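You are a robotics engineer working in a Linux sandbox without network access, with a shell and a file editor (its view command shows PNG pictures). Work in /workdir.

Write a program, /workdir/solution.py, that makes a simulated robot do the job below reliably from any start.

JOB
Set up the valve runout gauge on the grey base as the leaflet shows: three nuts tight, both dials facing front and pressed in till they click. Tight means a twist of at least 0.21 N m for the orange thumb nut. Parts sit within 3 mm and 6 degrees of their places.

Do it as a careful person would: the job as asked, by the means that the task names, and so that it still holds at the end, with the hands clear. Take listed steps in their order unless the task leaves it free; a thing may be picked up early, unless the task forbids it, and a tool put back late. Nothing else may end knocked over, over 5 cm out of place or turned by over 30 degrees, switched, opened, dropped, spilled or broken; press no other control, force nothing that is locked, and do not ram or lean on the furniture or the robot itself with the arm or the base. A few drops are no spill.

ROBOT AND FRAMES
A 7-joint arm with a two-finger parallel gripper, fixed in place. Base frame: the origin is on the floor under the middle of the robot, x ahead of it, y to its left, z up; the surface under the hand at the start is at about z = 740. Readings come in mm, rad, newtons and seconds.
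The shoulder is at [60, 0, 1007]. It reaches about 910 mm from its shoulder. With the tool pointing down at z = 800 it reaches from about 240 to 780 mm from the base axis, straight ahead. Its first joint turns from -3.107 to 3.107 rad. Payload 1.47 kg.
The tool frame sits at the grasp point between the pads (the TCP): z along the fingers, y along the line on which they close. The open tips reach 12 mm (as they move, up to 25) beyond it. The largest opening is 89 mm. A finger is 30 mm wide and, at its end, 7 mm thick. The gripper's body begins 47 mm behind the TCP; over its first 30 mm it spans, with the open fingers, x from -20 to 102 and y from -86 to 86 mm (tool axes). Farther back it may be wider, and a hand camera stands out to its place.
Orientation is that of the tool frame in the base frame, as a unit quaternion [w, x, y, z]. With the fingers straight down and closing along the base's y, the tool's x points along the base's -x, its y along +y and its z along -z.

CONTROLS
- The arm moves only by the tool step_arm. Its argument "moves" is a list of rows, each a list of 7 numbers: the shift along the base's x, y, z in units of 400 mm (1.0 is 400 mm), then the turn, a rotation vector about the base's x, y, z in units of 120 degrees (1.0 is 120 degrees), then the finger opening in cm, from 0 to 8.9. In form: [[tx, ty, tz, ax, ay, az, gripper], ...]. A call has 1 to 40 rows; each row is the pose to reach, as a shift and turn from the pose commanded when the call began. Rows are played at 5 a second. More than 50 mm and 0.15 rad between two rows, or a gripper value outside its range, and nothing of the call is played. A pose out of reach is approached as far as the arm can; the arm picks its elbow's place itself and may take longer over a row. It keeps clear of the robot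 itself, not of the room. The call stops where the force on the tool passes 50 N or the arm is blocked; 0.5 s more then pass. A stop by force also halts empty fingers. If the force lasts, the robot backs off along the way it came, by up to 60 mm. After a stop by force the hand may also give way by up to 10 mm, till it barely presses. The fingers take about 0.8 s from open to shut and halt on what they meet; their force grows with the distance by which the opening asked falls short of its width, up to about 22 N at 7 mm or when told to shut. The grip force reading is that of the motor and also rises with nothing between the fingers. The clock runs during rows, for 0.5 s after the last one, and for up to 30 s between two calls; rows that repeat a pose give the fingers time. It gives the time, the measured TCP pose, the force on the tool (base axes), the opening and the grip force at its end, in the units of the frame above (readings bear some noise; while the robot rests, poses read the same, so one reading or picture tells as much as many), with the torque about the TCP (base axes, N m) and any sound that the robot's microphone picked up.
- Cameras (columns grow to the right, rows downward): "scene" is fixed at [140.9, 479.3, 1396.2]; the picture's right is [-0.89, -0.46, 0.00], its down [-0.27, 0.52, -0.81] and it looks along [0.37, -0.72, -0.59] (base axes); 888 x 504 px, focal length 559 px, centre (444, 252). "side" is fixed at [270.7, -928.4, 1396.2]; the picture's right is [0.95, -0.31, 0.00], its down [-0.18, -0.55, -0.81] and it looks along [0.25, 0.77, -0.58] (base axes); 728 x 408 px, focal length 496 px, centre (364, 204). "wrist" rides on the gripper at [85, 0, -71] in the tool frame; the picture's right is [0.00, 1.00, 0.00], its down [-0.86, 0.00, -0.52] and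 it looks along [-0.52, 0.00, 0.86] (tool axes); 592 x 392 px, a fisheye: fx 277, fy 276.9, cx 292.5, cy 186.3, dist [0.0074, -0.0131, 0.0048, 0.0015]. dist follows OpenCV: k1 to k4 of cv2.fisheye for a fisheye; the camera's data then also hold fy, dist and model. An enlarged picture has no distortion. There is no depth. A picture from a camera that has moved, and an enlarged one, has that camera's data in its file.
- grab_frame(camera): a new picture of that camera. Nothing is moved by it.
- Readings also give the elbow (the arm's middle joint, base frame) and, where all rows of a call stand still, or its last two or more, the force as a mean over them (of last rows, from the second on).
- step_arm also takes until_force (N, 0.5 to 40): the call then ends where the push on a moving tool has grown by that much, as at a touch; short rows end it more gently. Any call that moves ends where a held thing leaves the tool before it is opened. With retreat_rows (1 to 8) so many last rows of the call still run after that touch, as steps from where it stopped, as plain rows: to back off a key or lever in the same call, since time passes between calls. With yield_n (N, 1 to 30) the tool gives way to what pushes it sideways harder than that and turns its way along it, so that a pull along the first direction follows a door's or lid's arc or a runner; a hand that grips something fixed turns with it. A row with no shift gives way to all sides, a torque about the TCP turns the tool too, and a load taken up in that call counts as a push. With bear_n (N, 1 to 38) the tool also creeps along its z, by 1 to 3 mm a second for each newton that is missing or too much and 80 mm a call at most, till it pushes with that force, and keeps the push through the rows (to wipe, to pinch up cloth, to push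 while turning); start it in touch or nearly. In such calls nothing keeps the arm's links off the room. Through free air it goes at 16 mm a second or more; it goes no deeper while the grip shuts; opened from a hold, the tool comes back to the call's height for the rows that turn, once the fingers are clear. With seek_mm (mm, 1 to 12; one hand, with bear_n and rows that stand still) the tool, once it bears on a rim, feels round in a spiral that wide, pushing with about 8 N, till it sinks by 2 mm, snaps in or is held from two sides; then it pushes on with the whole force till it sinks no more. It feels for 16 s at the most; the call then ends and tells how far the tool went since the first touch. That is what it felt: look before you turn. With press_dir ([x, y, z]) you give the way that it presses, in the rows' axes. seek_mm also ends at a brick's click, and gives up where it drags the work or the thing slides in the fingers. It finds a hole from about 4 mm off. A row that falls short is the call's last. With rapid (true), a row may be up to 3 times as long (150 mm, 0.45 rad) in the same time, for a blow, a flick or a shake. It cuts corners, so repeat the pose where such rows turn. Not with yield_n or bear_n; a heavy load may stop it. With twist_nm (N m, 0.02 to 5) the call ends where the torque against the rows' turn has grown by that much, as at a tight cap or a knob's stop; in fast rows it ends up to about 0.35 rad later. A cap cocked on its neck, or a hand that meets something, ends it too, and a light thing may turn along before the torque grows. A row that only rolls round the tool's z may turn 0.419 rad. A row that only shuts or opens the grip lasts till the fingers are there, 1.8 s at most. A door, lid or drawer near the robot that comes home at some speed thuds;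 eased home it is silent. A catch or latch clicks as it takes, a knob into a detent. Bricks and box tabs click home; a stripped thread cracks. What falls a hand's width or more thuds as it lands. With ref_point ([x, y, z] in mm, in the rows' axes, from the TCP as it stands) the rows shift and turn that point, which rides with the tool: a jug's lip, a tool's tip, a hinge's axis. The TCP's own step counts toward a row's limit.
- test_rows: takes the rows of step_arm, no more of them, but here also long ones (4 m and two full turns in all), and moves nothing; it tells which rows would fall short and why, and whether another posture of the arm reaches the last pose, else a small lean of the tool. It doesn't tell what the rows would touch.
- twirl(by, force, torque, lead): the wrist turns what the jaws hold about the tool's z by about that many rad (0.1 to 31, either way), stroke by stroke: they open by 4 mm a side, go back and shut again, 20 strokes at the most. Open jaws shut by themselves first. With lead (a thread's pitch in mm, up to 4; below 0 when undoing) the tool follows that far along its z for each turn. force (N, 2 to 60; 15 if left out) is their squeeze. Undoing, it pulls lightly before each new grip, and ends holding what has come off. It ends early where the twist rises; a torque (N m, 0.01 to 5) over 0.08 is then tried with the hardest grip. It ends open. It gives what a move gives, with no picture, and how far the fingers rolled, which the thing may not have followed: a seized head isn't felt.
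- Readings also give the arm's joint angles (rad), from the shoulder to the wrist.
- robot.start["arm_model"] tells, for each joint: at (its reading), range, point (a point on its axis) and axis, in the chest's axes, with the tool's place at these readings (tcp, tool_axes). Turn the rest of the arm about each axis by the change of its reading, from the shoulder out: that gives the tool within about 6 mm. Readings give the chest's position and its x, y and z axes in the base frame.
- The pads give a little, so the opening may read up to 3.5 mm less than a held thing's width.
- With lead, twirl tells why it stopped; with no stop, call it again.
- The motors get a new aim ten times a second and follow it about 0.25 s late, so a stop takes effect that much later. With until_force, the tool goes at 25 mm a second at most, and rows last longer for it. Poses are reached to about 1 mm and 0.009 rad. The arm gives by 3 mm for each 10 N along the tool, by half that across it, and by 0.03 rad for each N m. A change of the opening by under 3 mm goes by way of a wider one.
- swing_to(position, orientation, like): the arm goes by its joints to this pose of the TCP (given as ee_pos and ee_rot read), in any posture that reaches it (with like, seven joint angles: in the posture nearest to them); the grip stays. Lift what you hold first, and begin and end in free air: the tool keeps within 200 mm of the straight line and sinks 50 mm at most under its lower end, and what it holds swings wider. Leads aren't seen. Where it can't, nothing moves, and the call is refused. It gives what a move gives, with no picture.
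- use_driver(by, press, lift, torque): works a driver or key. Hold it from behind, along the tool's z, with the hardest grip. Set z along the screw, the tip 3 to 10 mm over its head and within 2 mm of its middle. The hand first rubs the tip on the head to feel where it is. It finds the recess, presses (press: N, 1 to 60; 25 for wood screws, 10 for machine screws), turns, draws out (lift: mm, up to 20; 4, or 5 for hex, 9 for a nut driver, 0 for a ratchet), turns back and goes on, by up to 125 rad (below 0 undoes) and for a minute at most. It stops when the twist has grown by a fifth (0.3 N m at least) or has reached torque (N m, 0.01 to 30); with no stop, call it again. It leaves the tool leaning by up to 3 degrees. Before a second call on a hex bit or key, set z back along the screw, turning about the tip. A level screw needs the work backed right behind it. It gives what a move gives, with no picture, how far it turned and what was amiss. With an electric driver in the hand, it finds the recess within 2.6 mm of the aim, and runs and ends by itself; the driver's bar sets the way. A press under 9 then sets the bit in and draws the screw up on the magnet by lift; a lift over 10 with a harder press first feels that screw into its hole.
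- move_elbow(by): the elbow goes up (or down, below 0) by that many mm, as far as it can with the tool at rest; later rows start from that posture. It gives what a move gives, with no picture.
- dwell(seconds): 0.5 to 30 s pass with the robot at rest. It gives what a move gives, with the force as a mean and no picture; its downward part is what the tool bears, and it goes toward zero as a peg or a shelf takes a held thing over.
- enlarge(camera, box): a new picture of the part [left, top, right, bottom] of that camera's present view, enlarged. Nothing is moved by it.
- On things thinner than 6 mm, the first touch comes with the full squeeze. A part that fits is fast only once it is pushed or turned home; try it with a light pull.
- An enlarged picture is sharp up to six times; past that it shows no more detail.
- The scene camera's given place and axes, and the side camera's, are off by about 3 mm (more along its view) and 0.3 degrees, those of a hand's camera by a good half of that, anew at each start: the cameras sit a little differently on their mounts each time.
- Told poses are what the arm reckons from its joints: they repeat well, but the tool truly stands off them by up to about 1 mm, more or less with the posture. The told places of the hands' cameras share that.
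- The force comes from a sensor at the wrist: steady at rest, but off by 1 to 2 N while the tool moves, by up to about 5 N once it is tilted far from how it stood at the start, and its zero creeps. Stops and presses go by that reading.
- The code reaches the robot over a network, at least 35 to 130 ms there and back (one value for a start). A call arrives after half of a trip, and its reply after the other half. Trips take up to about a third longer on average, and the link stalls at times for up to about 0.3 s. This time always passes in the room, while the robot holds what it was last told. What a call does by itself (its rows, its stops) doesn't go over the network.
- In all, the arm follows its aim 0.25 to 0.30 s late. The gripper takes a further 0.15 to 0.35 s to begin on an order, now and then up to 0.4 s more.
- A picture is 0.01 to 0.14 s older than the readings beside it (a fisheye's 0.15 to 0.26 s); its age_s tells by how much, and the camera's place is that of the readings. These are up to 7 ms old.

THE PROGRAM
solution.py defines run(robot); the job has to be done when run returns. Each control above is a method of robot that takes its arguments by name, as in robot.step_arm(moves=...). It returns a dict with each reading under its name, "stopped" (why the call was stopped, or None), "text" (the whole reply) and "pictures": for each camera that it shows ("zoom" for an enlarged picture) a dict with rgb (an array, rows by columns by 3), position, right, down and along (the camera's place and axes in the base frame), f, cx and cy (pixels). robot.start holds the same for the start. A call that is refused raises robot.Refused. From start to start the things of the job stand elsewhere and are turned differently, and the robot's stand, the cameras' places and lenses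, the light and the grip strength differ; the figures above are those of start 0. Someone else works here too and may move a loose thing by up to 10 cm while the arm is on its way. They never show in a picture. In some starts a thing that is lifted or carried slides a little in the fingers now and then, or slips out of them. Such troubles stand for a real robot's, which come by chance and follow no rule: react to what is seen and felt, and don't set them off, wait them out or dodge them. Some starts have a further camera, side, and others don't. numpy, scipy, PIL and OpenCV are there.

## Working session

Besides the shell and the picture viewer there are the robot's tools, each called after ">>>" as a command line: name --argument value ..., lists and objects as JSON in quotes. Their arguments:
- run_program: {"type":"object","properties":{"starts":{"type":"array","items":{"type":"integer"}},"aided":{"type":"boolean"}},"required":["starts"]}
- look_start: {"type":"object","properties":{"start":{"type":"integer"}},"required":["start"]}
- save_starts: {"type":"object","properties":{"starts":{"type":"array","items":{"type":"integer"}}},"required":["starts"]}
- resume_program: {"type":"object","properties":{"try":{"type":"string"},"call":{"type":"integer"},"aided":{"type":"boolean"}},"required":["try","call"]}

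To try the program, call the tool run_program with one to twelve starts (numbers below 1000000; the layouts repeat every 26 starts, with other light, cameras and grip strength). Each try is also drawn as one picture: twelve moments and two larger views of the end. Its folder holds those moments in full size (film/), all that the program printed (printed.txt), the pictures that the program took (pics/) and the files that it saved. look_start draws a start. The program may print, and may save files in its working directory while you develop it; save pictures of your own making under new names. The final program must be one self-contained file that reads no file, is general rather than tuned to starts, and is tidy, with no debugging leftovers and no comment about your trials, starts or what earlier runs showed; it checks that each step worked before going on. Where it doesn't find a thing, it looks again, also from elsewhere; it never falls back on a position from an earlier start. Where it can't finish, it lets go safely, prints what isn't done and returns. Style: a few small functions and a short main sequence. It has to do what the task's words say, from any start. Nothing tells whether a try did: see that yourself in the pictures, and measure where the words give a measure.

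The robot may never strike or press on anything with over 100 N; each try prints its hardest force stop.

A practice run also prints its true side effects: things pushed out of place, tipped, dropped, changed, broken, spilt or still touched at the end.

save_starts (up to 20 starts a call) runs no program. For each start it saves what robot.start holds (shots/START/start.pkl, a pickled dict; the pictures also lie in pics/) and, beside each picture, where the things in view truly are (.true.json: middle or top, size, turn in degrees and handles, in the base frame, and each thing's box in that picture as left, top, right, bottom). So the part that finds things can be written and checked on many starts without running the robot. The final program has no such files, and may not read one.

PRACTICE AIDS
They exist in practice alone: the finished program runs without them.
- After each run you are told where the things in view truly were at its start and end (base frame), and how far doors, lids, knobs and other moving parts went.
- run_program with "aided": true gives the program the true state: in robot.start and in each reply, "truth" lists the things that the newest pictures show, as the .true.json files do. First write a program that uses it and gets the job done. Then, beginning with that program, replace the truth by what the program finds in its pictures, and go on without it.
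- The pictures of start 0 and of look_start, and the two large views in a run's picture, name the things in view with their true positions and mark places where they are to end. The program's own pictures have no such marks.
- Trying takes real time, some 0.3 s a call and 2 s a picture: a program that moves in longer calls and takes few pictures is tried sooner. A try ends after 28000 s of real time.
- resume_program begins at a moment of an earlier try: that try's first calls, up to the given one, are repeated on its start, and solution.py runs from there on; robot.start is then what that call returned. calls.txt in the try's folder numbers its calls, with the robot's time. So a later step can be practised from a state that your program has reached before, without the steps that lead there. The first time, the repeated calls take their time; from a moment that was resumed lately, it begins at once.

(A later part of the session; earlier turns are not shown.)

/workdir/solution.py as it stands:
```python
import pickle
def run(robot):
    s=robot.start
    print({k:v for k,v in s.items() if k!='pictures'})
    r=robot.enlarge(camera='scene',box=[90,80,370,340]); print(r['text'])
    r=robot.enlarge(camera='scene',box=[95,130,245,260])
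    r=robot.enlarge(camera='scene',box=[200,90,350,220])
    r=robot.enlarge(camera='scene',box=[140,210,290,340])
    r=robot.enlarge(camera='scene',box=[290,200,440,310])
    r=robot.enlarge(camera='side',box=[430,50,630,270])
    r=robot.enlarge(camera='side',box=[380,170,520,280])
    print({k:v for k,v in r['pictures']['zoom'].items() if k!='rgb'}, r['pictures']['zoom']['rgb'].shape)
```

View /workdir/runs/001_start0/pics/001_zoom.png

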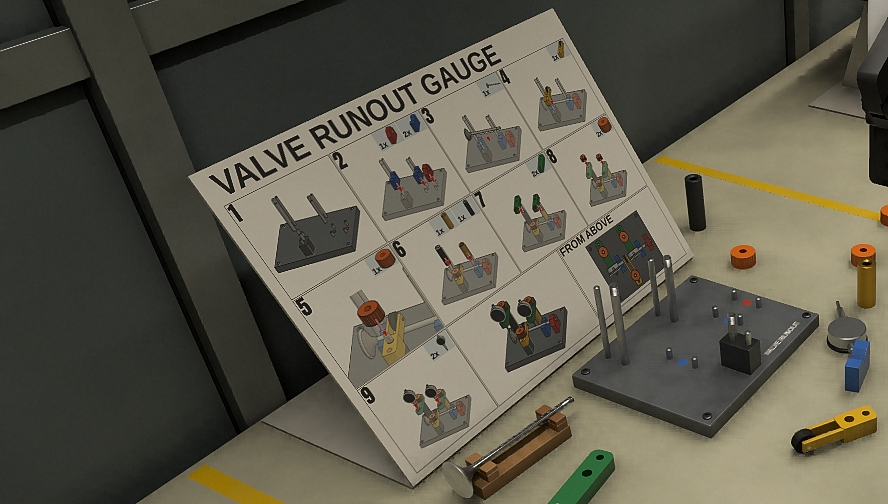

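View /workdir/runs/001_start0/pics/005_zoom.png

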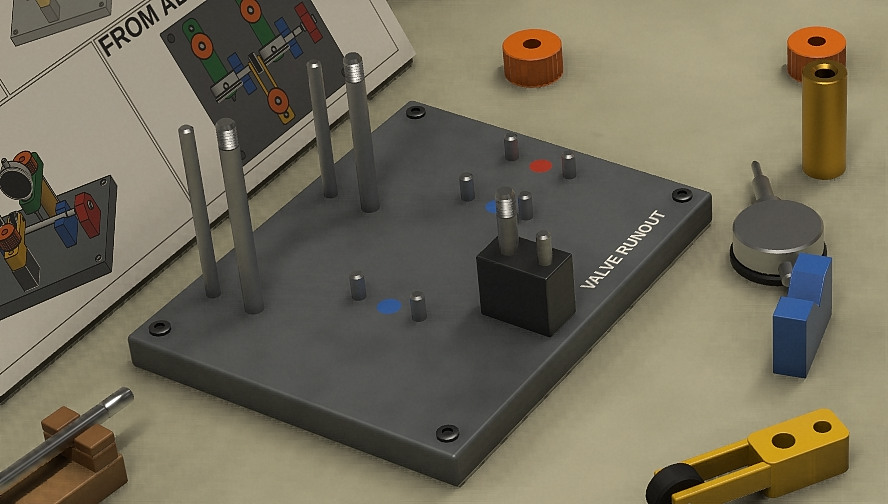

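View /workdir/runs/001_start0/pics/002_zoom.png

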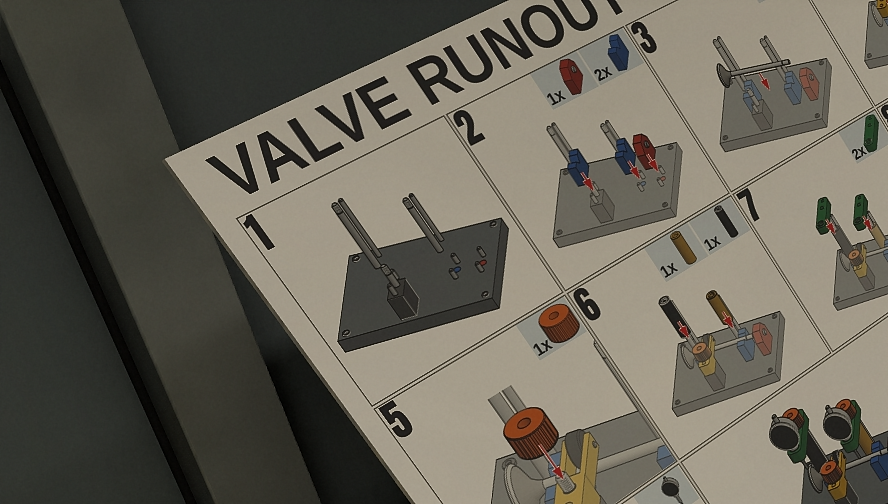

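View /workdir/runs/001_start0/pics/007_zoom.png

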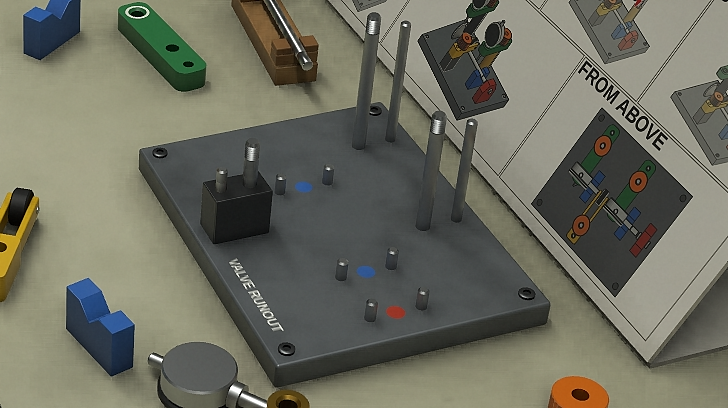

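```bash
cd /workdir; cat > /tmp/m.py <<'E'
import pickle,json,numpy as np,cv2,glob
ims=[]
for s in range(13):
    d=pickle.load(open(f'shots/{s}/start.pkl','rb'))
    print(s,d['ee_pos'],d['ee_rot'],d['joint angles'],d['chest position'],d['chest axes'],{k:(v['rgb'].shape,np.round(v['position']).tolist(),v['f']) for k,v in d['pictures'].items()})
    T={}
    for f in glob.glob(f'shots/{s}/pics/*.true.json'):
        for t in json.load(open(f))['things']:
            T[(t['name'],tuple(t['centre']))]=t
    for k in sorted(T): print('    ',k,T[k]['yaw'],T[k]['tilt'],T[k]['size'])
    ims.append(cv2.resize(d['pictures']['scene']['rgb'],(888,504)))
for i in range(0,12,4):
    cv2.imwrite(f'/tmp/m{i//4}.png',np.vstack([np.hstack(ims[i+1:i+3]),np.hstack(ims[i+3:i+5])])[:,:,::-1])
E
python3 /tmp/m.py
```

```text
0 [384.0, -78.1, 1104.8] [0.0, 0.0, 1.0, 0.0] [-0.606, -0.503, 0.269, 2.098, 0.127, 1.532, 2.768] [0.0, 0.0, 1007.0] [[1.0, 0.0004, 0.0], [-0.0004, 1.0, 0.0], [0.0, 0.0, 1.0]] {'scene': ((504, 888, 3), [141.0, 479.0, 1396.0], 559.1), 'wrist': ((392, 592, 3), [298.0, -78.0, 1175.0], 277.0), 'side': ((408, 728, 3), [271.0, -928.0, 1396.0], 495.9)}
     ('blue vee block', (526.0, -251.0, 755.0)) 14.0 0 [14.0, 44.0, 30.0]
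     ('blue vee block', (597.0, 39.0, 755.0)) -56.0 0 [14.0, 44.0, 30.0]
     ('dial indicator', (419.0, -304.0, 749.0)) -66.0 90 [42.0, 18.0, 90.0]
     ('dial indicator', (573.0, -311.0, 749.0)) -142.0 90 [42.0, 18.0, 90.0]
     ('green dial arm', (403.0, -201.0, 747.0)) -47.0 0 [22.0, 90.0, 14.0]
     ('green dial arm', (660.0, 3.0, 747.0)) -173.0 0 [22.0, 90.0, 14.0]
     ('master valve', (735.0, -9.0, 765.0)) -97.0 0 [130.0, 36.0, 36.0]
     ('orange thumb nut', (619.0, -441.0, 748.0)) 99.0 0 [28.0, 28.0, 16.0]
     ('orange thumb nut', (631.0, -538.0, 748.0)) 80.0 0 [28.0, 28.0, 16.0]
     ('orange thumb nut', (737.0, -376.0, 748.0)) -145.0 0 [28.0, 28.0, 16.0]
     ('red end stop', (450.0, 134.0, 759.0)) 141.0 0 [23.0, 44.0, 38.0]
     ('short brass spacer', (578.0, -369.0, 766.0)) 35.0 0 [20.0, 20.0, 52.0]
     ('tall black spacer', (828.0, -417.0, 773.0)) 65.0 0 [20.0, 20.0, 66.0]
     ('yellow roller arm', (503.0, -162.0, 751.0)) -33.0 0 [20.0, 82.0, 22.0]
1 [407.9, -344.3, 1057.7] [-0.001, 0.0, 1.0, 0.0] [-1.243, 0.038, 0.473, 1.74, -0.017, 1.368, 2.375] [-0.0, -0.2, 1006.9] [[1.0, 0.0004, 0.0], [-0.0004, 1.0, 0.0], [0.0, 0.0, 1.0]] {'scene': ((504, 888, 3), [53.0, 501.0, 1448.0], 671.3), 'wrist': ((392, 592, 3), [322.0, -344.0, 1128.0], 277.0), 'side': ((408, 728, 3), [-346.0, 990.0, 1853.0], 560.5)}
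     ('blue vee block', (422.0, -60.0, 755.0)) -80.0 0 [14.0, 44.0, 30.0]
     ('blue vee block', (565.0, 183.0, 755.0)) 47.0 0 [14.0, 44.0, 30.0]
     ('dial holder', (498.0, -325.0, 763.0)) -90.0 0 [120.0, 48.0, 46.0]
     ('dial indicator', (559.0, -44.0, 749.0)) -179.0 90 [42.0, 18.0, 90.0]
     ('dial indicator', (767.0, -408.0, 749.0)) 143.0 90 [42.0, 18.0, 90.0]
     ('green dial arm', (473.0, -189.0, 747.0)) 66.0 0 [22.0, 90.0, 14.0]
     ('green dial arm', (509.0, 66.0, 747.0)) 155.0 0 [22.0, 90.0, 14.0]
     ('master valve', (653.0, 123.0, 765.0)) -107.0 0 [130.0, 36.0, 36.0]
     ('orange thumb nut', (555.0, -151.0, 748.0)) -129.0 0 [28.0, 28.0, 16.0]
     ('orange thumb nut', (559.0, -227.0, 748.0)) 59.0 0 [28.0, 28.0, 16.0]
     ('orange thumb nut', (667.0, -267.0, 748.0)) 79.0 0 [28.0, 28.0, 16.0]
     ('red end stop', (484.0, 155.0, 759.0)) 66.0 0 [23.0, 44.0, 38.0]
     ('red plug gauge', (548.0, -484.0, 784.0)) 90.0 0 [18.0, 18.0, 73.0]
     ('short brass spacer', (540.0, -432.0, 766.0)) -33.0 0 [20.0, 20.0, 52.0]
     ('tall black spacer', (582.0, -380.0, 773.0)) 173.0 0 [20.0, 20.0, 66.0]
     ('yellow roller arm', (805.0, 208.0, 751.0)) -152.0 0 [20.0, 82.0, 22.0]
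2 [385.8, -19.3, 1112.1] [0.0, 0.0, 1.0, 0.001] [1.515, -1.084, -0.77, 2.016, -0.723, 1.95, -2.37] [0.0, -0.0, 1007.2] [[1.0, 0.0004, 0.0], [-0.0004, 1.0, 0.0], [0.0, 0.0, 1.0]] {'scene': ((504, 888, 3), [271.0, 640.0, 1414.0], 612.5), 'wrist': ((392, 592, 3), [300.0, -19.0, 1183.0], 277.0), 'side': ((408, 728, 3), [203.0, -636.0, 1591.0], 525.9)}
     ('blue vee block', (420.0, -168.0, 755.0)) 57.0 0 [14.0, 44.0, 30.0]
     ('blue vee block', (529.0, -48.0, 755.0)) -33.0 0 [14.0, 44.0, 30.0]
     ('dial holder', (498.0, -275.0, 763.0)) -90.0 0 [120.0, 48.0, 46.0]
     ('dial indicator', (506.0, 73.0, 749.0)) 108.0 90 [42.0, 18.0, 90.0]
     ('dial indicator', (618.0, -407.0, 749.0)) 148.0 90 [42.0, 18.0, 90.0]
     ('green dial arm', (560.0, 65.0, 747.0)) -17.0 0 [22.0, 90.0, 14.0]
     ('green dial arm', (706.0, 166.0, 747.0)) 19.0 0 [22.0, 90.0, 14.0]
     ('master valve', (631.0, 151.0, 765.0)) -101.0 0 [130.0, 36.0, 36.0]
     ('orange thumb nut', (577.0, -264.0, 748.0)) 163.0 0 [28.0, 28.0, 16.0]
     ('orange thumb nut', (662.0, -310.0, 748.0)) -174.0 0 [28.0, 28.0, 16.0]
     ('orange thumb nut', (715.0, -187.0, 748.0)) -10.0 0 [28.0, 28.0, 16.0]
     ('red end stop', (552.0, 205.0, 759.0)) -89.0 0 [23.0, 44.0, 38.0]
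     ('short brass spacer', (543.0, -110.0, 766.0)) -141.0 0 [20.0, 20.0, 52.0]
     ('tall black spacer', (804.0, -289.0, 773.0)) 40.0 0 [20.0, 20.0, 66.0]
     ('yellow roller arm', (666.0, 266.0, 751.0)) 93.0 0 [20.0, 82.0, 22.0]
3 [379.2, 70.1, 1081.9] [0.0, 0.0, 1.0, 0.0] [1.176, -0.712, -0.651, 2.168, -0.407, 1.574, -2.491] [0.0, 0.0, 1007.1] [[1.0, 0.0004, 0.0], [-0.0004, 1.0, 0.0], [0.0, 0.0, 1.0]] {'scene': ((504, 888, 3), [282.0, 702.0, 1473.0], 633.9), 'wrist': ((392, 592, 3), [294.0, 69.0, 1152.0], 277.0), 'side': ((408, 728, 3), [85.0, -711.0, 1473.0], 560.5)}
     ('blue vee block', (480.0, 4.0, 755.0)) 73.0 0 [14.0, 44.0, 30.0]
     ('blue vee block', (562.0, -23.0, 755.0)) -40.0 0 [14.0, 44.0, 30.0]
     ('dial indicator', (430.0, -250.0, 749.0)) 50.0 90 [42.0, 18.0, 90.0]
     ('dial indicator', (563.0, -117.0, 749.0)) 38.0 90 [42.0, 18.0, 90.0]
     ('green dial arm', (416.0, -86.0, 747.0)) 71.0 0 [22.0, 90.0, 14.0]
     ('green dial arm', (520.0, -260.0, 747.0)) -80.0 0 [22.0, 90.0, 14.0]
     ('green stem seal', (473.0, 285.0, 746.0)) 90.0 0 [15.0, 15.0, 12.0]
     ('master valve', (699.0, 245.0, 751.0)) 118.0 7 [130.0, 36.0, 36.0]
     ('orange thumb nut', (628.0, -370.0, 748.0)) -86.0 0 [28.0, 28.0, 16.0]
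     ('orange thumb nut', (729.0, -387.0, 748.0)) 96.0 0 [28.0, 28.0, 16.0]
     ('orange thumb nut', (738.0, -251.0, 748.0)) 119.0 0 [28.0, 28.0, 16.0]
     ('red end stop', (492.0, 80.0, 759.0)) -124.0 0 [23.0, 44.0, 38.0]
     ('short brass spacer', (561.0, -373.0, 766.0)) -124.0 0 [20.0, 20.0, 52.0]
     ('spring retainer', (528.0, 282.0, 745.0)) 90.0 0 [24.0, 24.0, 10.0]
     ('tall black spacer', (547.0, -318.0, 773.0)) -74.0 0 [20.0, 20.0, 66.0]
     ('yellow roller arm', (342.0, 106.0, 751.0)) 174.0 0 [20.0, 82.0, 22.0]
4 [412.0, -157.0, 1097.9] [0.0, 0.0, 1.0, 0.0] [-0.635, -0.316, 0.178, 1.981, 0.056, 1.471, 2.67] [0.0, 0.1, 1006.9] [[1.0, 0.0, 0.0], [0.0, 1.0, 0.0], [0.0, 0.0, 1.0]] {'scene': ((504, 888, 3), [228.0, 784.0, 1748.0], 692.4), 'wrist': ((392, 592, 3), [328.0, -157.0, 1169.0], 277.0), 'side': ((408, 728, 3), [-71.0, -742.0, 1748.0], 560.5)}
     ('blue vee block', (367.0, 34.0, 755.0)) 72.0 0 [14.0, 44.0, 30.0]
     ('blue vee block', (506.0, 23.0, 755.0)) -106.0 0 [14.0, 44.0, 30.0]
     ('dial holder', (498.0, -325.0, 763.0)) -90.0 0 [120.0, 48.0, 46.0]
     ('dial indicator', (419.0, -143.0, 749.0)) -146.0 90 [42.0, 18.0, 90.0]
     ('dial indicator', (539.0, -84.0, 749.0)) 53.0 90 [42.0, 18.0, 90.0]
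     ('green dial arm', (508.0, 169.0, 747.0)) -51.0 0 [22.0, 90.0, 14.0]
     ('green dial arm', (524.0, -185.0, 747.0)) -89.0 0 [22.0, 90.0, 14.0]
     ('master valve', (851.0, 175.0, 751.0)) 14.0 7 [130.0, 36.0, 36.0]
     ('orange thumb nut', (655.0, -321.0, 748.0)) -24.0 0 [28.0, 28.0, 16.0]
     ('orange thumb nut', (722.0, -253.0, 748.0)) -66.0 0 [28.0, 28.0, 16.0]
     ('orange thumb nut', (728.0, -354.0, 748.0)) 90.0 0 [28.0, 28.0, 16.0]
     ('red end stop', (452.0, -55.0, 759.0)) 93.0 0 [23.0, 44.0, 38.0]
     ('short brass spacer', (611.0, 28.0, 766.0)) -38.0 0 [20.0, 20.0, 52.0]
     ('tall black spacer', (451.0, 18.0, 773.0)) -60.0 0 [20.0, 20.0, 66.0]
     ('yellow roller arm', (603.0, 119.0, 751.0)) 10.0 0 [20.0, 82.0, 22.0]
5 [383.9, 258.5, 1084.9] [0.001, -0.001, 1.0, 0.0] [0.733, -0.218, -0.052, 1.932, -0.012, 1.426, -2.459] [-0.1, -0.1, 1007.0] [[1.0, 0.0004, 0.0], [-0.0004, 1.0, 0.0], [0.0, 0.0, 1.0]] {'scene': ((504, 888, 3), [42.0, -612.0, 1458.0], 692.4), 'wrist': ((392, 592, 3), [299.0, 258.0, 1156.0], 277.0), 'side': ((408, 728, 3), [-258.0, -1032.0, 2018.0], 560.5)}
     ('blue vee block', (446.0, 250.0, 755.0)) 57.0 0 [14.0, 44.0, 30.0]
     ('blue vee block', (479.0, -90.0, 755.0)) -127.0 0 [14.0, 44.0, 30.0]
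     ('dial indicator', (421.0, -122.0, 749.0)) -176.0 90 [42.0, 18.0, 90.0]
     ('dial indicator', (579.0, -305.0, 749.0)) 10.0 90 [42.0, 18.0, 90.0]
     ('green dial arm', (483.0, 88.0, 747.0)) 71.0 0 [22.0, 90.0, 14.0]
     ('green dial arm', (533.0, -158.0, 747.0)) -121.0 0 [22.0, 90.0, 14.0]
     ('green stem seal', (473.0, 335.0, 746.0)) 90.0 0 [15.0, 15.0, 12.0]
     ('green stem seal', (473.0, 390.0, 746.0)) 90.0 0 [15.0, 15.0, 12.0]
     ('master valve', (757.0, 309.0, 751.0)) 93.0 7 [130.0, 36.0, 36.0]
     ('orange thumb nut', (643.0, -207.0, 748.0)) 64.0 0 [28.0, 28.0, 16.0]
     ('orange thumb nut', (726.0, -214.0, 748.0)) 118.0 0 [28.0, 28.0, 16.0]
     ('orange thumb nut', (728.0, -309.0, 748.0)) 67.0 0 [28.0, 28.0, 16.0]
     ('red end stop', (618.0, 110.0, 759.0)) 178.0 0 [23.0, 44.0, 38.0]
     ('short brass spacer', (523.0, 0.0, 766.0)) 4.0 0 [20.0, 20.0, 52.0]
     ('tall black spacer', (402.0, -15.0, 773.0)) -61.0 0 [20.0, 20.0, 66.0]
     ('yellow roller arm', (547.0, 239.0, 751.0)) -31.0 0 [20.0, 82.0, 22.0]
6 [474.1, 245.1, 1125.9] [0.0, -0.001, 1.0, 0.0] [0.393, 0.033, 0.147, 1.545, -0.005, 1.564, -2.604] [-0.0, -0.0, 1006.9] [[1.0, 0.0004, 0.0], [-0.0004, 1.0, 0.0], [0.0, 0.0, 1.0]] {'scene': ((504, 888, 3), [165.0, -689.0, 1415.0], 593.7), 'wrist': ((392, 592, 3), [388.0, 245.0, 1197.0], 277.0), 'side': ((408, 728, 3), [-246.0, 726.0, 1604.0], 560.5)}
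     ('blue vee block', (447.0, 150.0, 755.0)) 178.0 0 [14.0, 44.0, 30.0]
     ('blue vee block', (572.0, -53.0, 755.0)) 154.0 0 [14.0, 44.0, 30.0]
     ('dial indicator', (399.0, -225.0, 749.0)) 117.0 90 [42.0, 18.0, 90.0]
     ('dial indicator', (403.0, -285.0, 749.0)) -117.0 90 [42.0, 18.0, 90.0]
     ('green dial arm', (524.0, 120.0, 747.0)) -23.0 0 [22.0, 90.0, 14.0]
     ('green dial arm', (551.0, -161.0, 747.0)) 52.0 0 [22.0, 90.0, 14.0]
     ('green stem seal', (473.0, 335.0, 746.0)) 90.0 0 [15.0, 15.0, 12.0]
     ('master valve', (680.0, 169.0, 765.0)) -74.0 0 [130.0, 36.0, 36.0]
     ('orange thumb nut', (577.0, -228.0, 748.0)) 178.0 0 [28.0, 28.0, 16.0]
     ('orange thumb nut', (586.0, -293.0, 748.0)) 106.0 0 [28.0, 28.0, 16.0]
     ('orange thumb nut', (672.0, -216.0, 748.0)) -152.0 0 [28.0, 28.0, 16.0]
     ('red end stop', (597.0, 122.0, 759.0)) -110.0 0 [23.0, 44.0, 38.0]
     ('short brass spacer', (416.0, -150.0, 766.0)) -104.0 0 [20.0, 20.0, 52.0]
     ('spring retainer', (528.0, 332.0, 745.0)) 90.0 0 [24.0, 24.0, 10.0]
     ('tall black spacer', (473.0, 19.0, 773.0)) 47.0 0 [20.0, 20.0, 66.0]
     ('yellow roller arm', (557.0, 247.0, 751.0)) -33.0 0 [20.0, 82.0, 22.0]
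7 [384.2, 75.8, 1070.9] [0.0, 0.0, 1.0, 0.0] [1.168, -0.684, -0.66, 2.187, -0.396, 1.531, -2.498] [-0.0, -0.1, 1006.8] [[1.0, 0.0004, 0.0], [-0.0004, 1.0, 0.0], [0.0, 0.0, 1.0]] {'scene': ((504, 888, 3), [133.0, -620.0, 1549.0], 557.3), 'wrist': ((392, 592, 3), [300.0, 76.0, 1142.0], 277.0), 'side': ((408, 728, 3), [-170.0, -1067.0, 2069.0], 560.5)}
     ('blue vee block', (569.0, -169.0, 755.0)) 31.0 0 [14.0, 44.0, 30.0]
     ('blue vee block', (689.0, 201.0, 755.0)) -7.0 0 [14.0, 44.0, 30.0]
     ('dial indicator', (432.0, -376.0, 749.0)) -11.0 90 [42.0, 18.0, 90.0]
     ('dial indicator', (561.0, -222.0, 756.0)) 18.0 75 [42.0, 18.0, 90.0]
     ('green dial arm', (537.0, 140.0, 747.0)) 157.0 0 [22.0, 90.0, 14.0]
     ('green dial arm', (629.0, 68.0, 747.0)) -20.0 0 [22.0, 90.0, 14.0]
     ('green stem seal', (473.0, 285.0, 746.0)) 90.0 0 [15.0, 15.0, 12.0]
     ('master valve', (721.0, 92.0, 765.0)) -76.0 0 [130.0, 36.0, 36.0]
     ('orange thumb nut', (649.0, -246.0, 748.0)) 99.0 0 [28.0, 28.0, 16.0]
     ('orange thumb nut', (656.0, -411.0, 748.0)) 173.0 0 [28.0, 28.0, 16.0]
     ('orange thumb nut', (681.0, -330.0, 748.0)) 123.0 0 [28.0, 28.0, 16.0]
     ('red end stop', (363.0, -132.0, 759.0)) 5.0 0 [23.0, 44.0, 38.0]
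     ('short brass spacer', (608.0, -398.0, 766.0)) -74.0 0 [20.0, 20.0, 52.0]
     ('spring retainer', (528.0, 282.0, 745.0)) 90.0 0 [24.0, 24.0, 10.0]
     ('tall black spacer', (732.0, -310.0, 773.0)) -6.0 0 [20.0, 20.0, 66.0]
     ('yellow roller arm', (545.0, -60.0, 751.0)) -33.0 0 [20.0, 82.0, 22.0]
8 [364.1, 285.5, 1096.5] [0.0, 0.0, 1.0, 0.0] [0.721, -0.204, 0.028, 1.887, 0.005, 1.459, -2.393] [0.1, 0.0, 1007.0] [[1.0, 0.0004, 0.0], [-0.0004, 1.0, 0.0], [0.0, 0.0, 1.0]] {'scene': ((504, 888, 3), [360.0, -731.0, 1472.0], 589.0), 'wrist': ((392, 592, 3), [279.0, 285.0, 1167.0], 277.0), 'side': ((408, 728, 3), [350.0, 724.0, 1472.0], 497.1)}
     ('blue vee block', (643.0, 253.0, 755.0)) 92.0 0 [14.0, 44.0, 30.0]
     ('blue vee block', (677.0, 340.0, 755.0)) 59.0 0 [14.0, 44.0, 30.0]
     ('dial indicator', (416.0, -54.0, 754.0)) 108.0 98 [42.0, 18.0, 90.0]
     ('dial indicator', (425.0, 53.0, 749.0)) -6.0 90 [42.0, 18.0, 90.0]
     ('green dial arm', (468.0, -76.0, 747.0)) -156.0 0 [22.0, 90.0, 14.0]
     ('green dial arm', (513.0, 56.0, 747.0)) 101.0 0 [22.0, 90.0, 14.0]
     ('green stem seal', (473.0, 385.0, 746.0)) 90.0 0 [15.0, 15.0, 12.0]
     ('green stem seal', (473.0, 440.0, 746.0)) 90.0 0 [15.0, 15.0, 12.0]
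     ('master valve', (741.0, 198.0, 765.0)) -90.0 0 [130.0, 36.0, 36.0]
     ('orange thumb nut', (653.0, -157.0, 748.0)) 98.0 0 [28.0, 28.0, 16.0]
     ('orange thumb nut', (691.0, -233.0, 748.0)) 66.0 0 [28.0, 28.0, 16.0]
     ('orange thumb nut', (698.0, -345.0, 748.0)) 103.0 0 [28.0, 28.0, 16.0]
     ('red end stop', (800.0, 247.0, 759.0)) -98.0 0 [23.0, 44.0, 38.0]
     ('short brass spacer', (752.0, -188.0, 766.0)) -73.0 0 [20.0, 20.0, 52.0]
     ('tall black spacer', (538.0, -104.0, 773.0)) 136.0 0 [20.0, 20.0, 66.0]
     ('yellow roller arm', (481.0, 229.0, 751.0)) 173.0 0 [20.0, 82.0, 22.0]
9 [380.0, 95.6, 1078.4] [-0.001, 0.0, 1.0, 0.001] [1.19, -0.656, -0.634, 2.164, -0.368, 1.536, -2.464] [-0.2, 0.0, 1006.7] [[1.0, 0.0004, 0.0], [-0.0004, 1.0, 0.0], [0.0, 0.0, 1.0]] {'scene': ((504, 888, 3), [205.0, 939.0, 1711.0], 692.4), 'wrist': ((392, 592, 3), [296.0, 96.0, 1149.0], 277.0), 'side': ((408, 728, 3), [320.0, -714.0, 1496.0], 522.9)}
     ('blue vee block', (471.0, 294.0, 755.0)) 79.0 0 [14.0, 44.0, 30.0]
     ('blue vee block', (554.0, -153.0, 755.0)) 21.0 0 [14.0, 44.0, 30.0]
     ('dial indicator', (424.0, -225.0, 749.0)) 15.0 90 [42.0, 18.0, 90.0]
     ('dial indicator', (450.0, -87.0, 749.0)) -94.0 90 [42.0, 18.0, 90.0]
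     ('green dial arm', (326.0, 123.0, 747.0)) 157.0 0 [22.0, 90.0, 14.0]
     ('green dial arm', (550.0, 67.0, 747.0)) 141.0 0 [22.0, 90.0, 14.0]
     ('green stem seal', (473.0, 335.0, 746.0)) 90.0 0 [15.0, 15.0, 12.0]
     ('master valve', (661.0, 127.0, 765.0)) -74.0 0 [130.0, 36.0, 36.0]
     ('orange thumb nut', (617.0, -223.0, 748.0)) 109.0 0 [28.0, 28.0, 16.0]
     ('orange thumb nut', (672.0, -242.0, 748.0)) 90.0 0 [28.0, 28.0, 16.0]
     ('orange thumb nut', (700.0, -290.0, 748.0)) -90.0 0 [28.0, 28.0, 16.0]
     ('red end stop', (397.0, 7.0, 759.0)) 143.0 0 [23.0, 44.0, 38.0]
     ('short brass spacer', (513.0, -12.0, 766.0)) -106.0 0 [20.0, 20.0, 52.0]
     ('tall black spacer', (630.0, -327.0, 773.0)) -76.0 0 [20.0, 20.0, 66.0]
     ('valve rest', (660.0, 129.0, 753.0)) -74.0 0 [100.0, 28.0, 27.0]
     ('yellow roller arm', (564.0, 228.0, 751.0)) 179.0 0 [20.0, 82.0, 22.0]
10 [382.7, 84.0, 1066.8] [0.0, -0.001, 1.0, -0.001] [1.183, -0.679, -0.658, 2.199, -0.396, 1.517, -2.478] [-0.0, 0.0, 1007.0] [[1.0, 0.0004, 0.0], [-0.0004, 1.0, 0.0], [0.0, 0.0, 1.0]] {'scene': ((504, 888, 3), [323.0, 824.0, 1544.0], 648.3), 'wrist': ((392, 592, 3), [298.0, 83.0, 1138.0], 277.0), 'side': ((408, 728, 3), [59.0, -535.0, 1500.0], 560.5)}
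     ('blue vee block', (497.0, 242.0, 755.0)) 122.0 0 [14.0, 44.0, 30.0]
     ('blue vee block', (783.0, 414.0, 755.0)) -43.0 0 [14.0, 44.0, 30.0]
     ('dial holder', (498.0, -125.0, 763.0)) -90.0 0 [120.0, 48.0, 46.0]
     ('dial indicator', (513.0, 145.0, 749.0)) -9.0 90 [42.0, 18.0, 90.0]
     ('dial indicator', (764.0, -142.0, 749.0)) -102.0 90 [42.0, 18.0, 90.0]
     ('green dial arm', (388.0, 5.0, 747.0)) -19.0 0 [22.0, 90.0, 14.0]
     ('green dial arm', (389.0, 150.0, 747.0)) 128.0 0 [22.0, 90.0, 14.0]
     ('master valve', (694.0, 307.0, 765.0)) -61.0 0 [130.0, 36.0, 36.0]
     ('orange thumb nut', (563.0, -1.0, 748.0)) 77.0 0 [28.0, 28.0, 16.0]
     ('orange thumb nut', (643.0, -67.0, 748.0)) 67.0 0 [28.0, 28.0, 16.0]
     ('orange thumb nut', (771.0, -213.0, 748.0)) -8.0 0 [28.0, 28.0, 16.0]
     ('red end stop', (378.0, 373.0, 759.0)) 152.0 0 [23.0, 44.0, 38.0]
     ('short brass spacer', (641.0, -160.0, 766.0)) 50.0 0 [20.0, 20.0, 52.0]
     ('tall black spacer', (737.0, -74.0, 773.0)) -131.0 0 [20.0, 20.0, 66.0]
     ('yellow roller arm', (606.0, 403.0, 751.0)) 8.0 0 [20.0, 82.0, 22.0]
11 [242.9, 303.7, 1087.9] [0.0, 0.0, 1.0, 0.0] [1.025, -0.415, 0.002, 2.1, 0.002, 1.459, -2.115] [0.1, -0.1, 1006.9] [[1.0, 0.0004, 0.0], [-0.0004, 1.0, 0.0], [0.0, 0.0, 1.0]] {'scene': ((504, 888, 3), [-156.0, -767.0, 1606.0], 692.4), 'wrist': ((392, 592, 3), [158.0, 303.0, 1159.0], 277.0), 'side': ((408, 728, 3), [181.0, 811.0, 1428.0], 500.1)}
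     ('blue vee block', (432.0, 91.0, 755.0)) -40.0 0 [14.0, 44.0, 30.0]
     ('blue vee block', (627.0, 255.0, 755.0)) 18.0 0 [14.0, 44.0, 30.0]
     ('dial indicator', (578.0, 185.0, 755.0)) 69.0 101 [42.0, 18.0, 90.0]
     ('dial indicator', (848.0, -197.0, 749.0)) -172.0 90 [42.0, 18.0, 90.0]
     ('green dial arm', (495.0, 300.0, 747.0)) 73.0 0 [22.0, 90.0, 14.0]
     ('green dial arm', (595.0, 436.0, 747.0)) 92.0 0 [22.0, 90.0, 14.0]
     ('green stem seal', (473.0, 485.0, 746.0)) 90.0 0 [15.0, 15.0, 12.0]
     ('master valve', (687.0, 273.0, 765.0)) -94.0 0 [130.0, 36.0, 36.0]
     ('orange thumb nut', (708.0, -62.0, 748.0)) -143.0 0 [28.0, 28.0, 16.0]
     ('orange thumb nut', (720.0, -147.0, 748.0)) 70.0 0 [28.0, 28.0, 16.0]
     ('orange thumb nut', (790.0, -249.0, 748.0)) -60.0 0 [28.0, 28.0, 16.0]
     ('red end stop', (474.0, 395.0, 759.0)) -73.0 0 [23.0, 44.0, 38.0]
     ('short brass spacer', (561.0, -53.0, 766.0)) 177.0 0 [20.0, 20.0, 52.0]
     ('tall black spacer', (521.0, 171.0, 773.0)) -159.0 0 [20.0, 20.0, 66.0]
     ('yellow roller arm', (739.0, 285.0, 751.0)) -175.0 0 [20.0, 82.0, 22.0]
12 [353.0, 64.9, 1111.6] [-0.001, -0.001, 1.0, -0.001] [1.133, -0.754, -0.56, 2.129, -0.374, 1.679, -2.48] [-0.0, 0.1, 1007.1] [[1.0, 0.0004, 0.0], [-0.0004, 1.0, 0.0], [0.0, 0.0, 1.0]] {'scene': ((504, 888, 3), [124.0, -692.0, 1398.0], 688.1), 'wrist': ((392, 592, 3), [268.0, 64.0, 1183.0], 277.0), 'side': ((408, 728, 3), [372.0, 730.0, 1398.0], 500.6)}
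     ('blue vee block', (492.0, -71.0, 755.0)) 26.0 0 [14.0, 44.0, 30.0]
     ('blue vee block', (840.0, 254.0, 755.0)) -31.0 0 [14.0, 44.0, 30.0]
     ('dial indicator', (568.0, -99.0, 749.0)) 145.0 90 [42.0, 18.0, 90.0]
     ('dial indicator', (592.0, -57.0, 761.0)) -82.0 105 [42.0, 18.0, 90.0]
     ('green dial arm', (477.0, 32.0, 747.0)) 160.0 0 [22.0, 90.0, 14.0]
     ('green dial arm', (549.0, 42.0, 747.0)) 155.0 0 [22.0, 90.0, 14.0]
     ('master valve', (655.0, 224.0, 765.0)) -114.0 0 [130.0, 36.0, 36.0]
     ('orange thumb nut', (598.0, -274.0, 748.0)) 32.0 0 [28.0, 28.0, 16.0]
     ('orange thumb nut', (644.0, -157.0, 748.0)) 75.0 0 [28.0, 28.0, 16.0]
     ('orange thumb nut', (748.0, -162.0, 748.0)) -130.0 0 [28.0, 28.0, 16.0]
     ('red end stop', (465.0, 257.0, 759.0)) -134.0 0 [23.0, 44.0, 38.0]
     ('short brass spacer', (408.0, 4.0, 766.0)) 130.0 0 [20.0, 20.0, 52.0]
     ('tall black spacer', (619.0, -343.0, 773.0)) 159.0 0 [20.0, 20.0, 66.0]
     ('yellow roller arm', (527.0, 160.0, 751.0)) 59.0 0 [20.0, 82.0, 22.0]
```

View /tmp/m0.png

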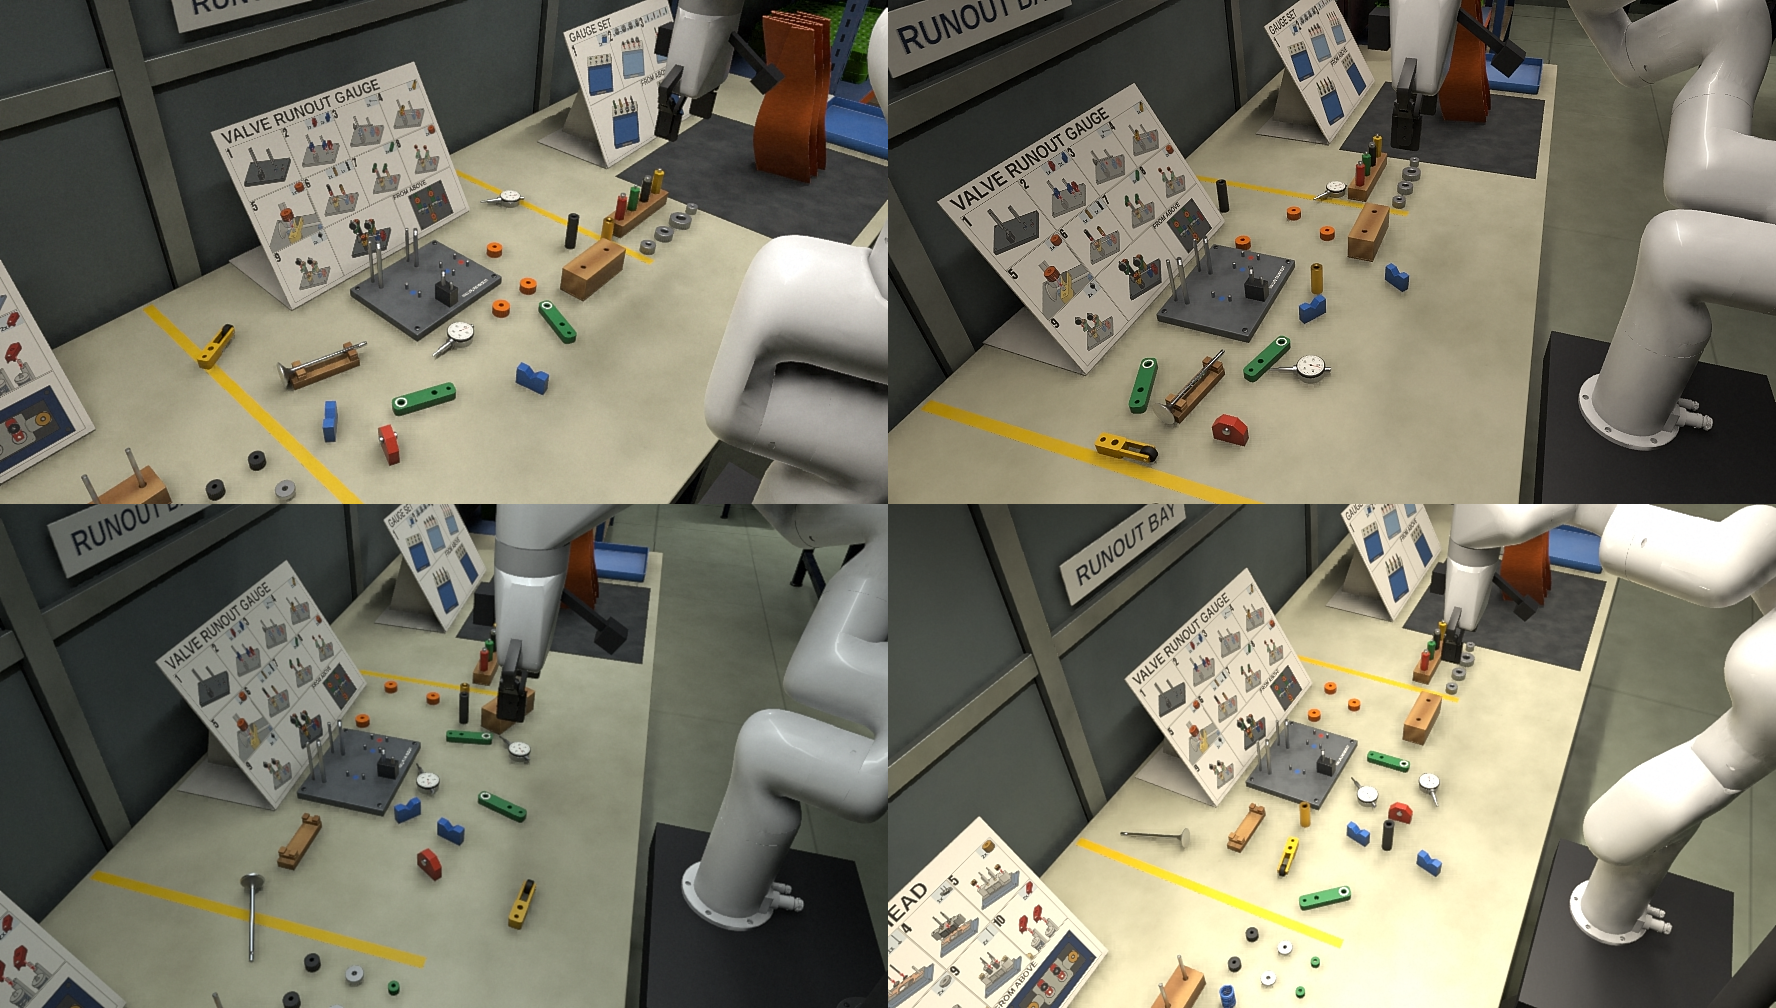

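View /tmp/m1.png

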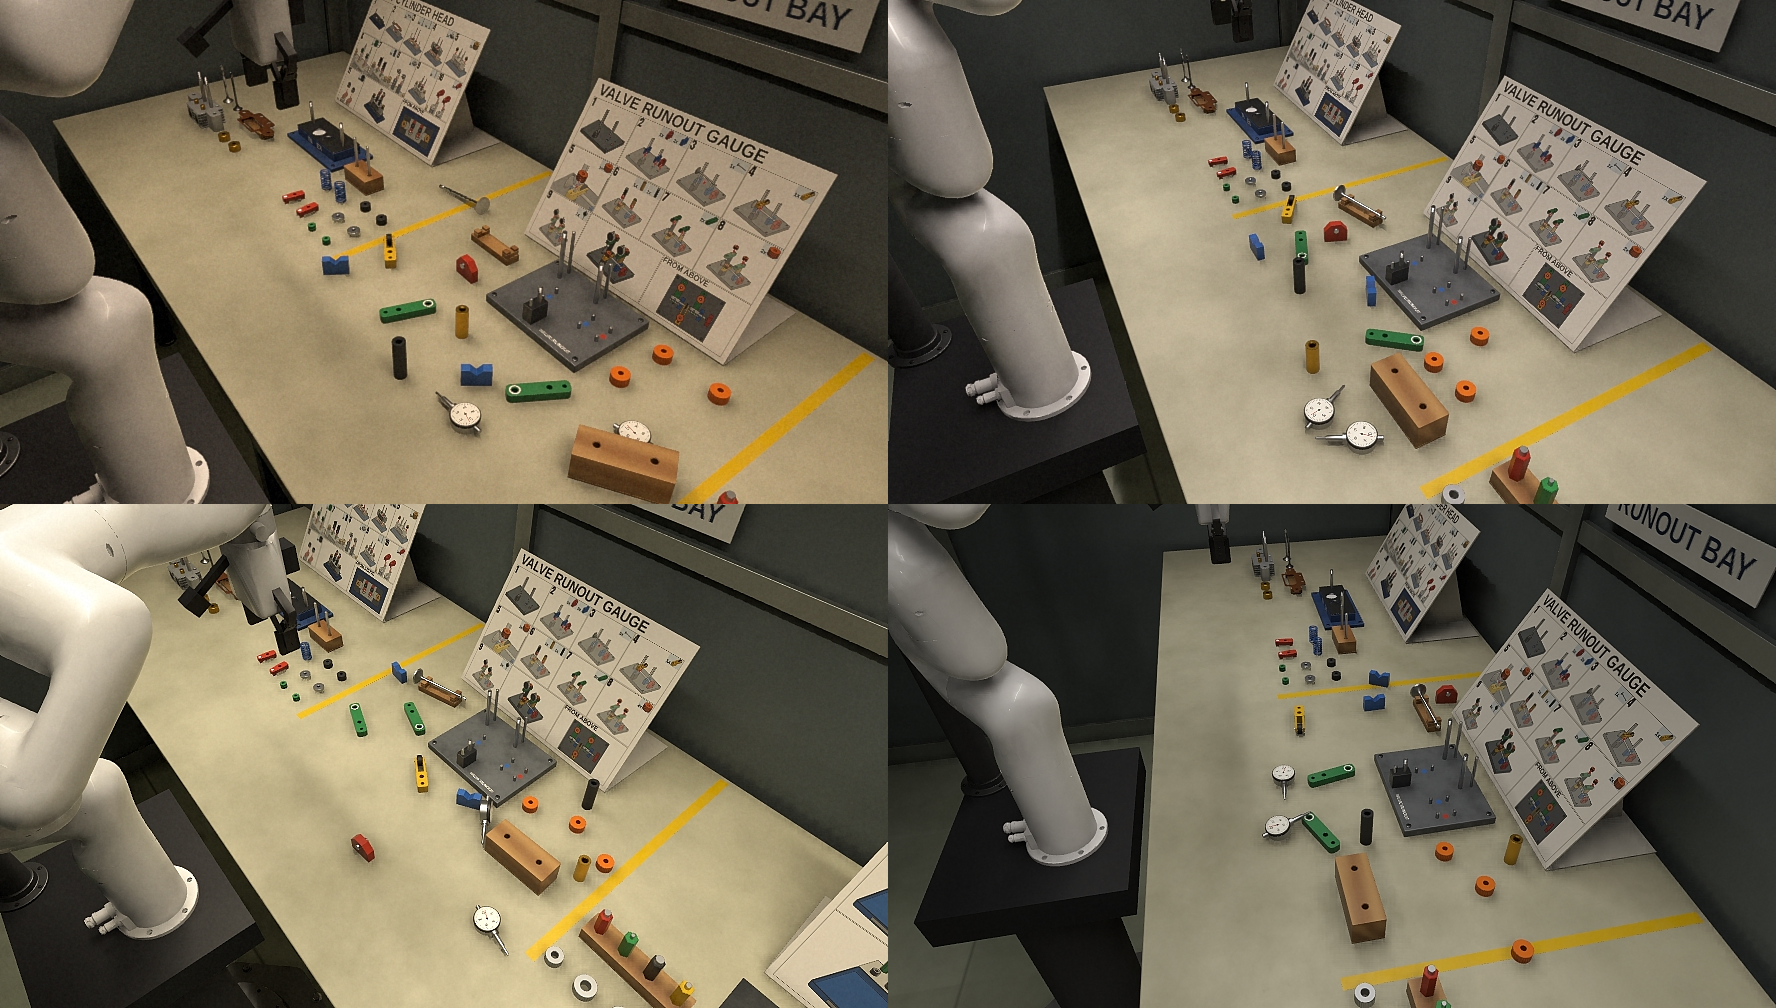

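View /tmp/m2.png

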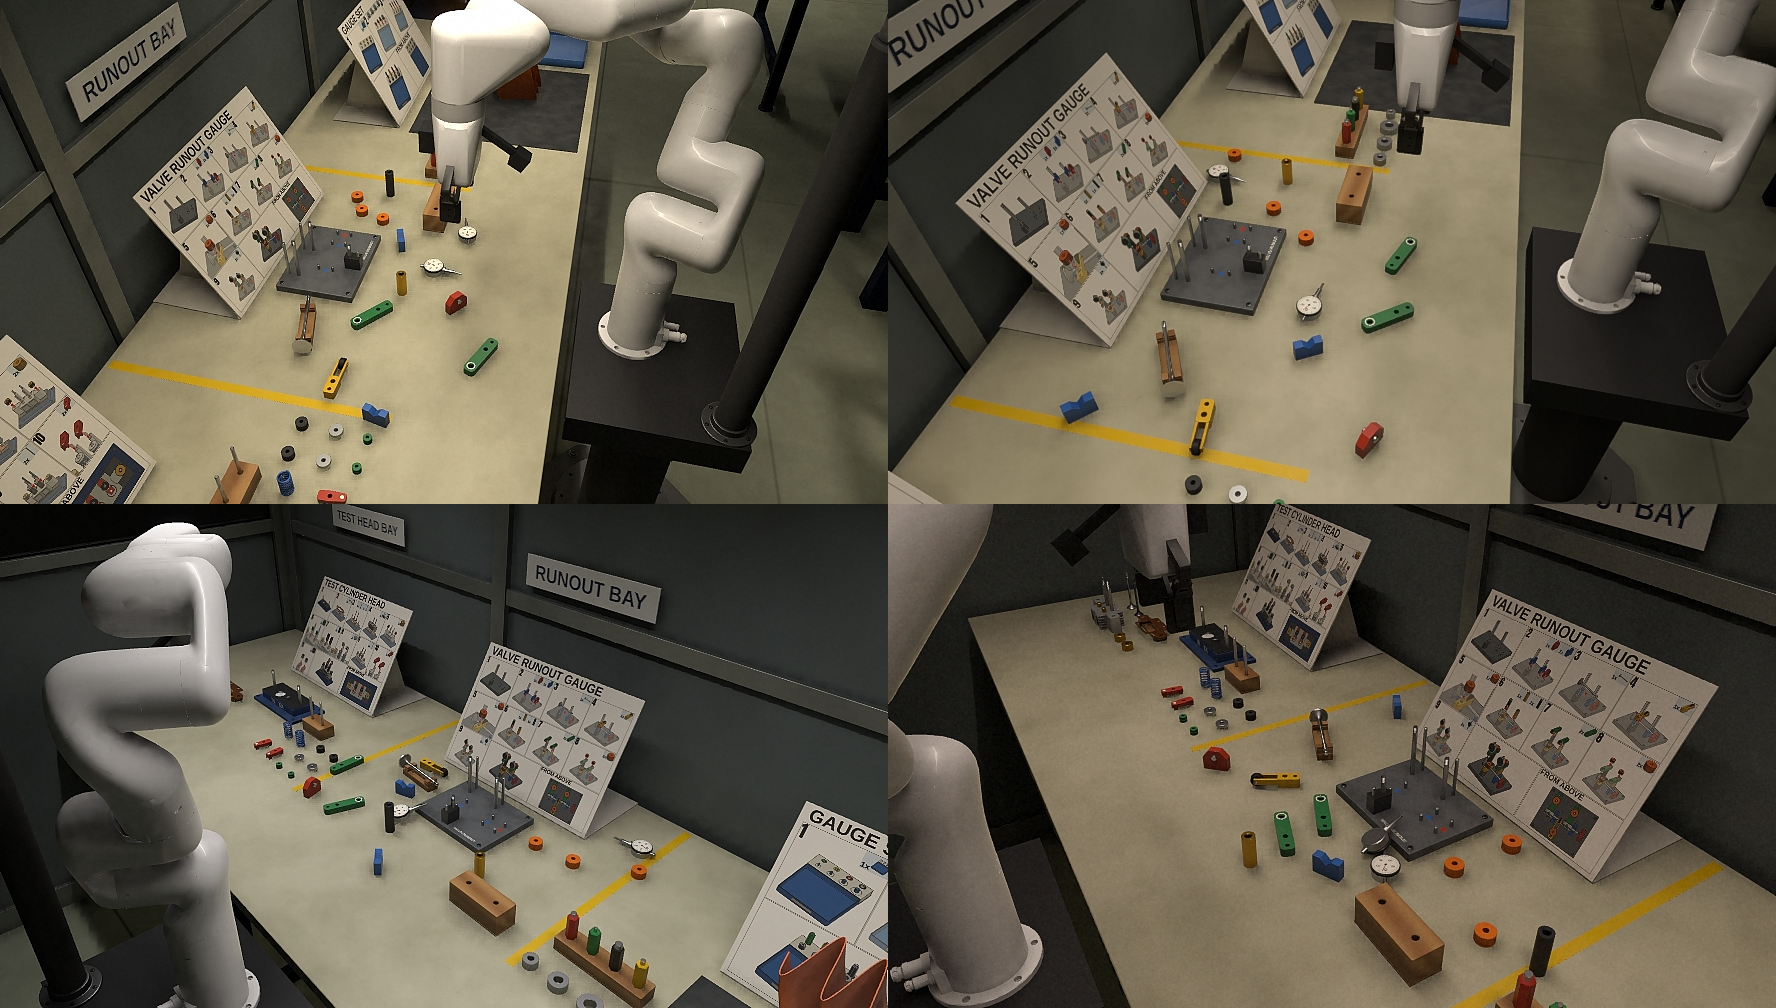

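```bash
mkdir -p /workdir/dev; cd /workdir; cat > dev/lib0.py <<'E'
import numpy as np, cv2, math
from scipy.spatial.transform import Rotation as Rot
DOWN=np.array([[-1.,0,0],[0,1,0],[0,0,-1]])
def rz(d): return Rot.from_euler('z',d,degrees=True).as_matrix()
def ry(d): return Rot.from_euler('y',d,degrees=True).as_matrix()
def rx(d): return Rot.from_euler('x',d,degrees=True).as_matrix()
def q2R(q): return Rot.from_quat([q[1],q[2],q[3],q[0]]).as_matrix()
class Arm:
    def __init__(s,robot):
        s.r=robot; s.last=robot.start
        s.p=np.array(robot.start['ee_pos'],float); s.R=q2R(robot.start['ee_rot']); s.g=min(8.9,robot.start['finger_gap']/10)
    def rows(s,p,R,g,step=40,astep=0.13,hold=0):
        dp=np.array(p,float)-s.p; rv=Rot.from_matrix(R@s.R.T).as_rotvec()
        n=int(max(1,np.ceil(np.linalg.norm(dp)/step),np.ceil(np.linalg.norm(rv)/astep)))
        rows=[list(dp*k/n/400)+list(rv*k/n/math.radians(120))+[g] for k in range(1,n+1)]
        return rows+[rows[-1]]*hold
    def go(s,p=None,R=None,g=None,step=40,astep=0.13,hold=0,**kw):
        p=s.p if p is None else np.array(p,float); R=s.R if R is None else R; g=s.g if g is None else g
        r=s.r.step_arm(moves=[[float(x) for x in w] for w in s.rows(p,R,g,step,astep,hold)],**kw)
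        s.last=r; s.g=g
        s.p=p.copy(); s.R=R.copy()
        e=np.linalg.norm(np.array(r['ee_pos'])-p)
        if r['stopped'] or e>3:
            print('STOP',r['stopped'],e); s.p=np.array(r['ee_pos']); s.R=q2R(r['ee_rot'])
        return r
CAMP=np.array([85.,0,-71])
def proj(c,P):
    d=np.atleast_2d(P)-c['position']; x,y,z=d@c['right'],d@c['down'],d@c['along']
    if c.get('model')=='fisheye':
        r=np.hypot(x,y)+1e-9; th=np.arctan2(r,z); k=c['dist']; t2=th*th
        td=th*(1+t2*(k[0]+t2*(k[1]+t2*(k[2]+t2*k[3]))))
        return np.stack([c['cx']+c['f']*td*x/r,c['cy']+c['fy']*td*y/r],-1)
    return np.stack([c['cx']+c['f']*x/z,c['cy']+c['f']*y/z],-1)
E
cat dev/lib0.py > solution.py; cat >> solution.py <<'E'
def run(robot):
    a=Arm(robot)
    r=a.go([600,-190,1080],ry(-25)@DOWN); print(r['text']); print(r['pictures'].keys())
    r=robot.grab_frame(camera='wrist'); print(r['text']); print({k:v for k,v in r['pictures']['wrist'].items() if k!='rgb'})
    for box in ([140,60,450,270],[150,70,300,170],[290,70,440,170],[150,150,300,250],[290,150,440,250]):
        r=robot.enlarge(camera='wrist',box=box); print(r['text']);print({k:v for k,v in r['pictures']['zoom'].items() if k!='rgb'})
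E
```

```text
(no output)
```

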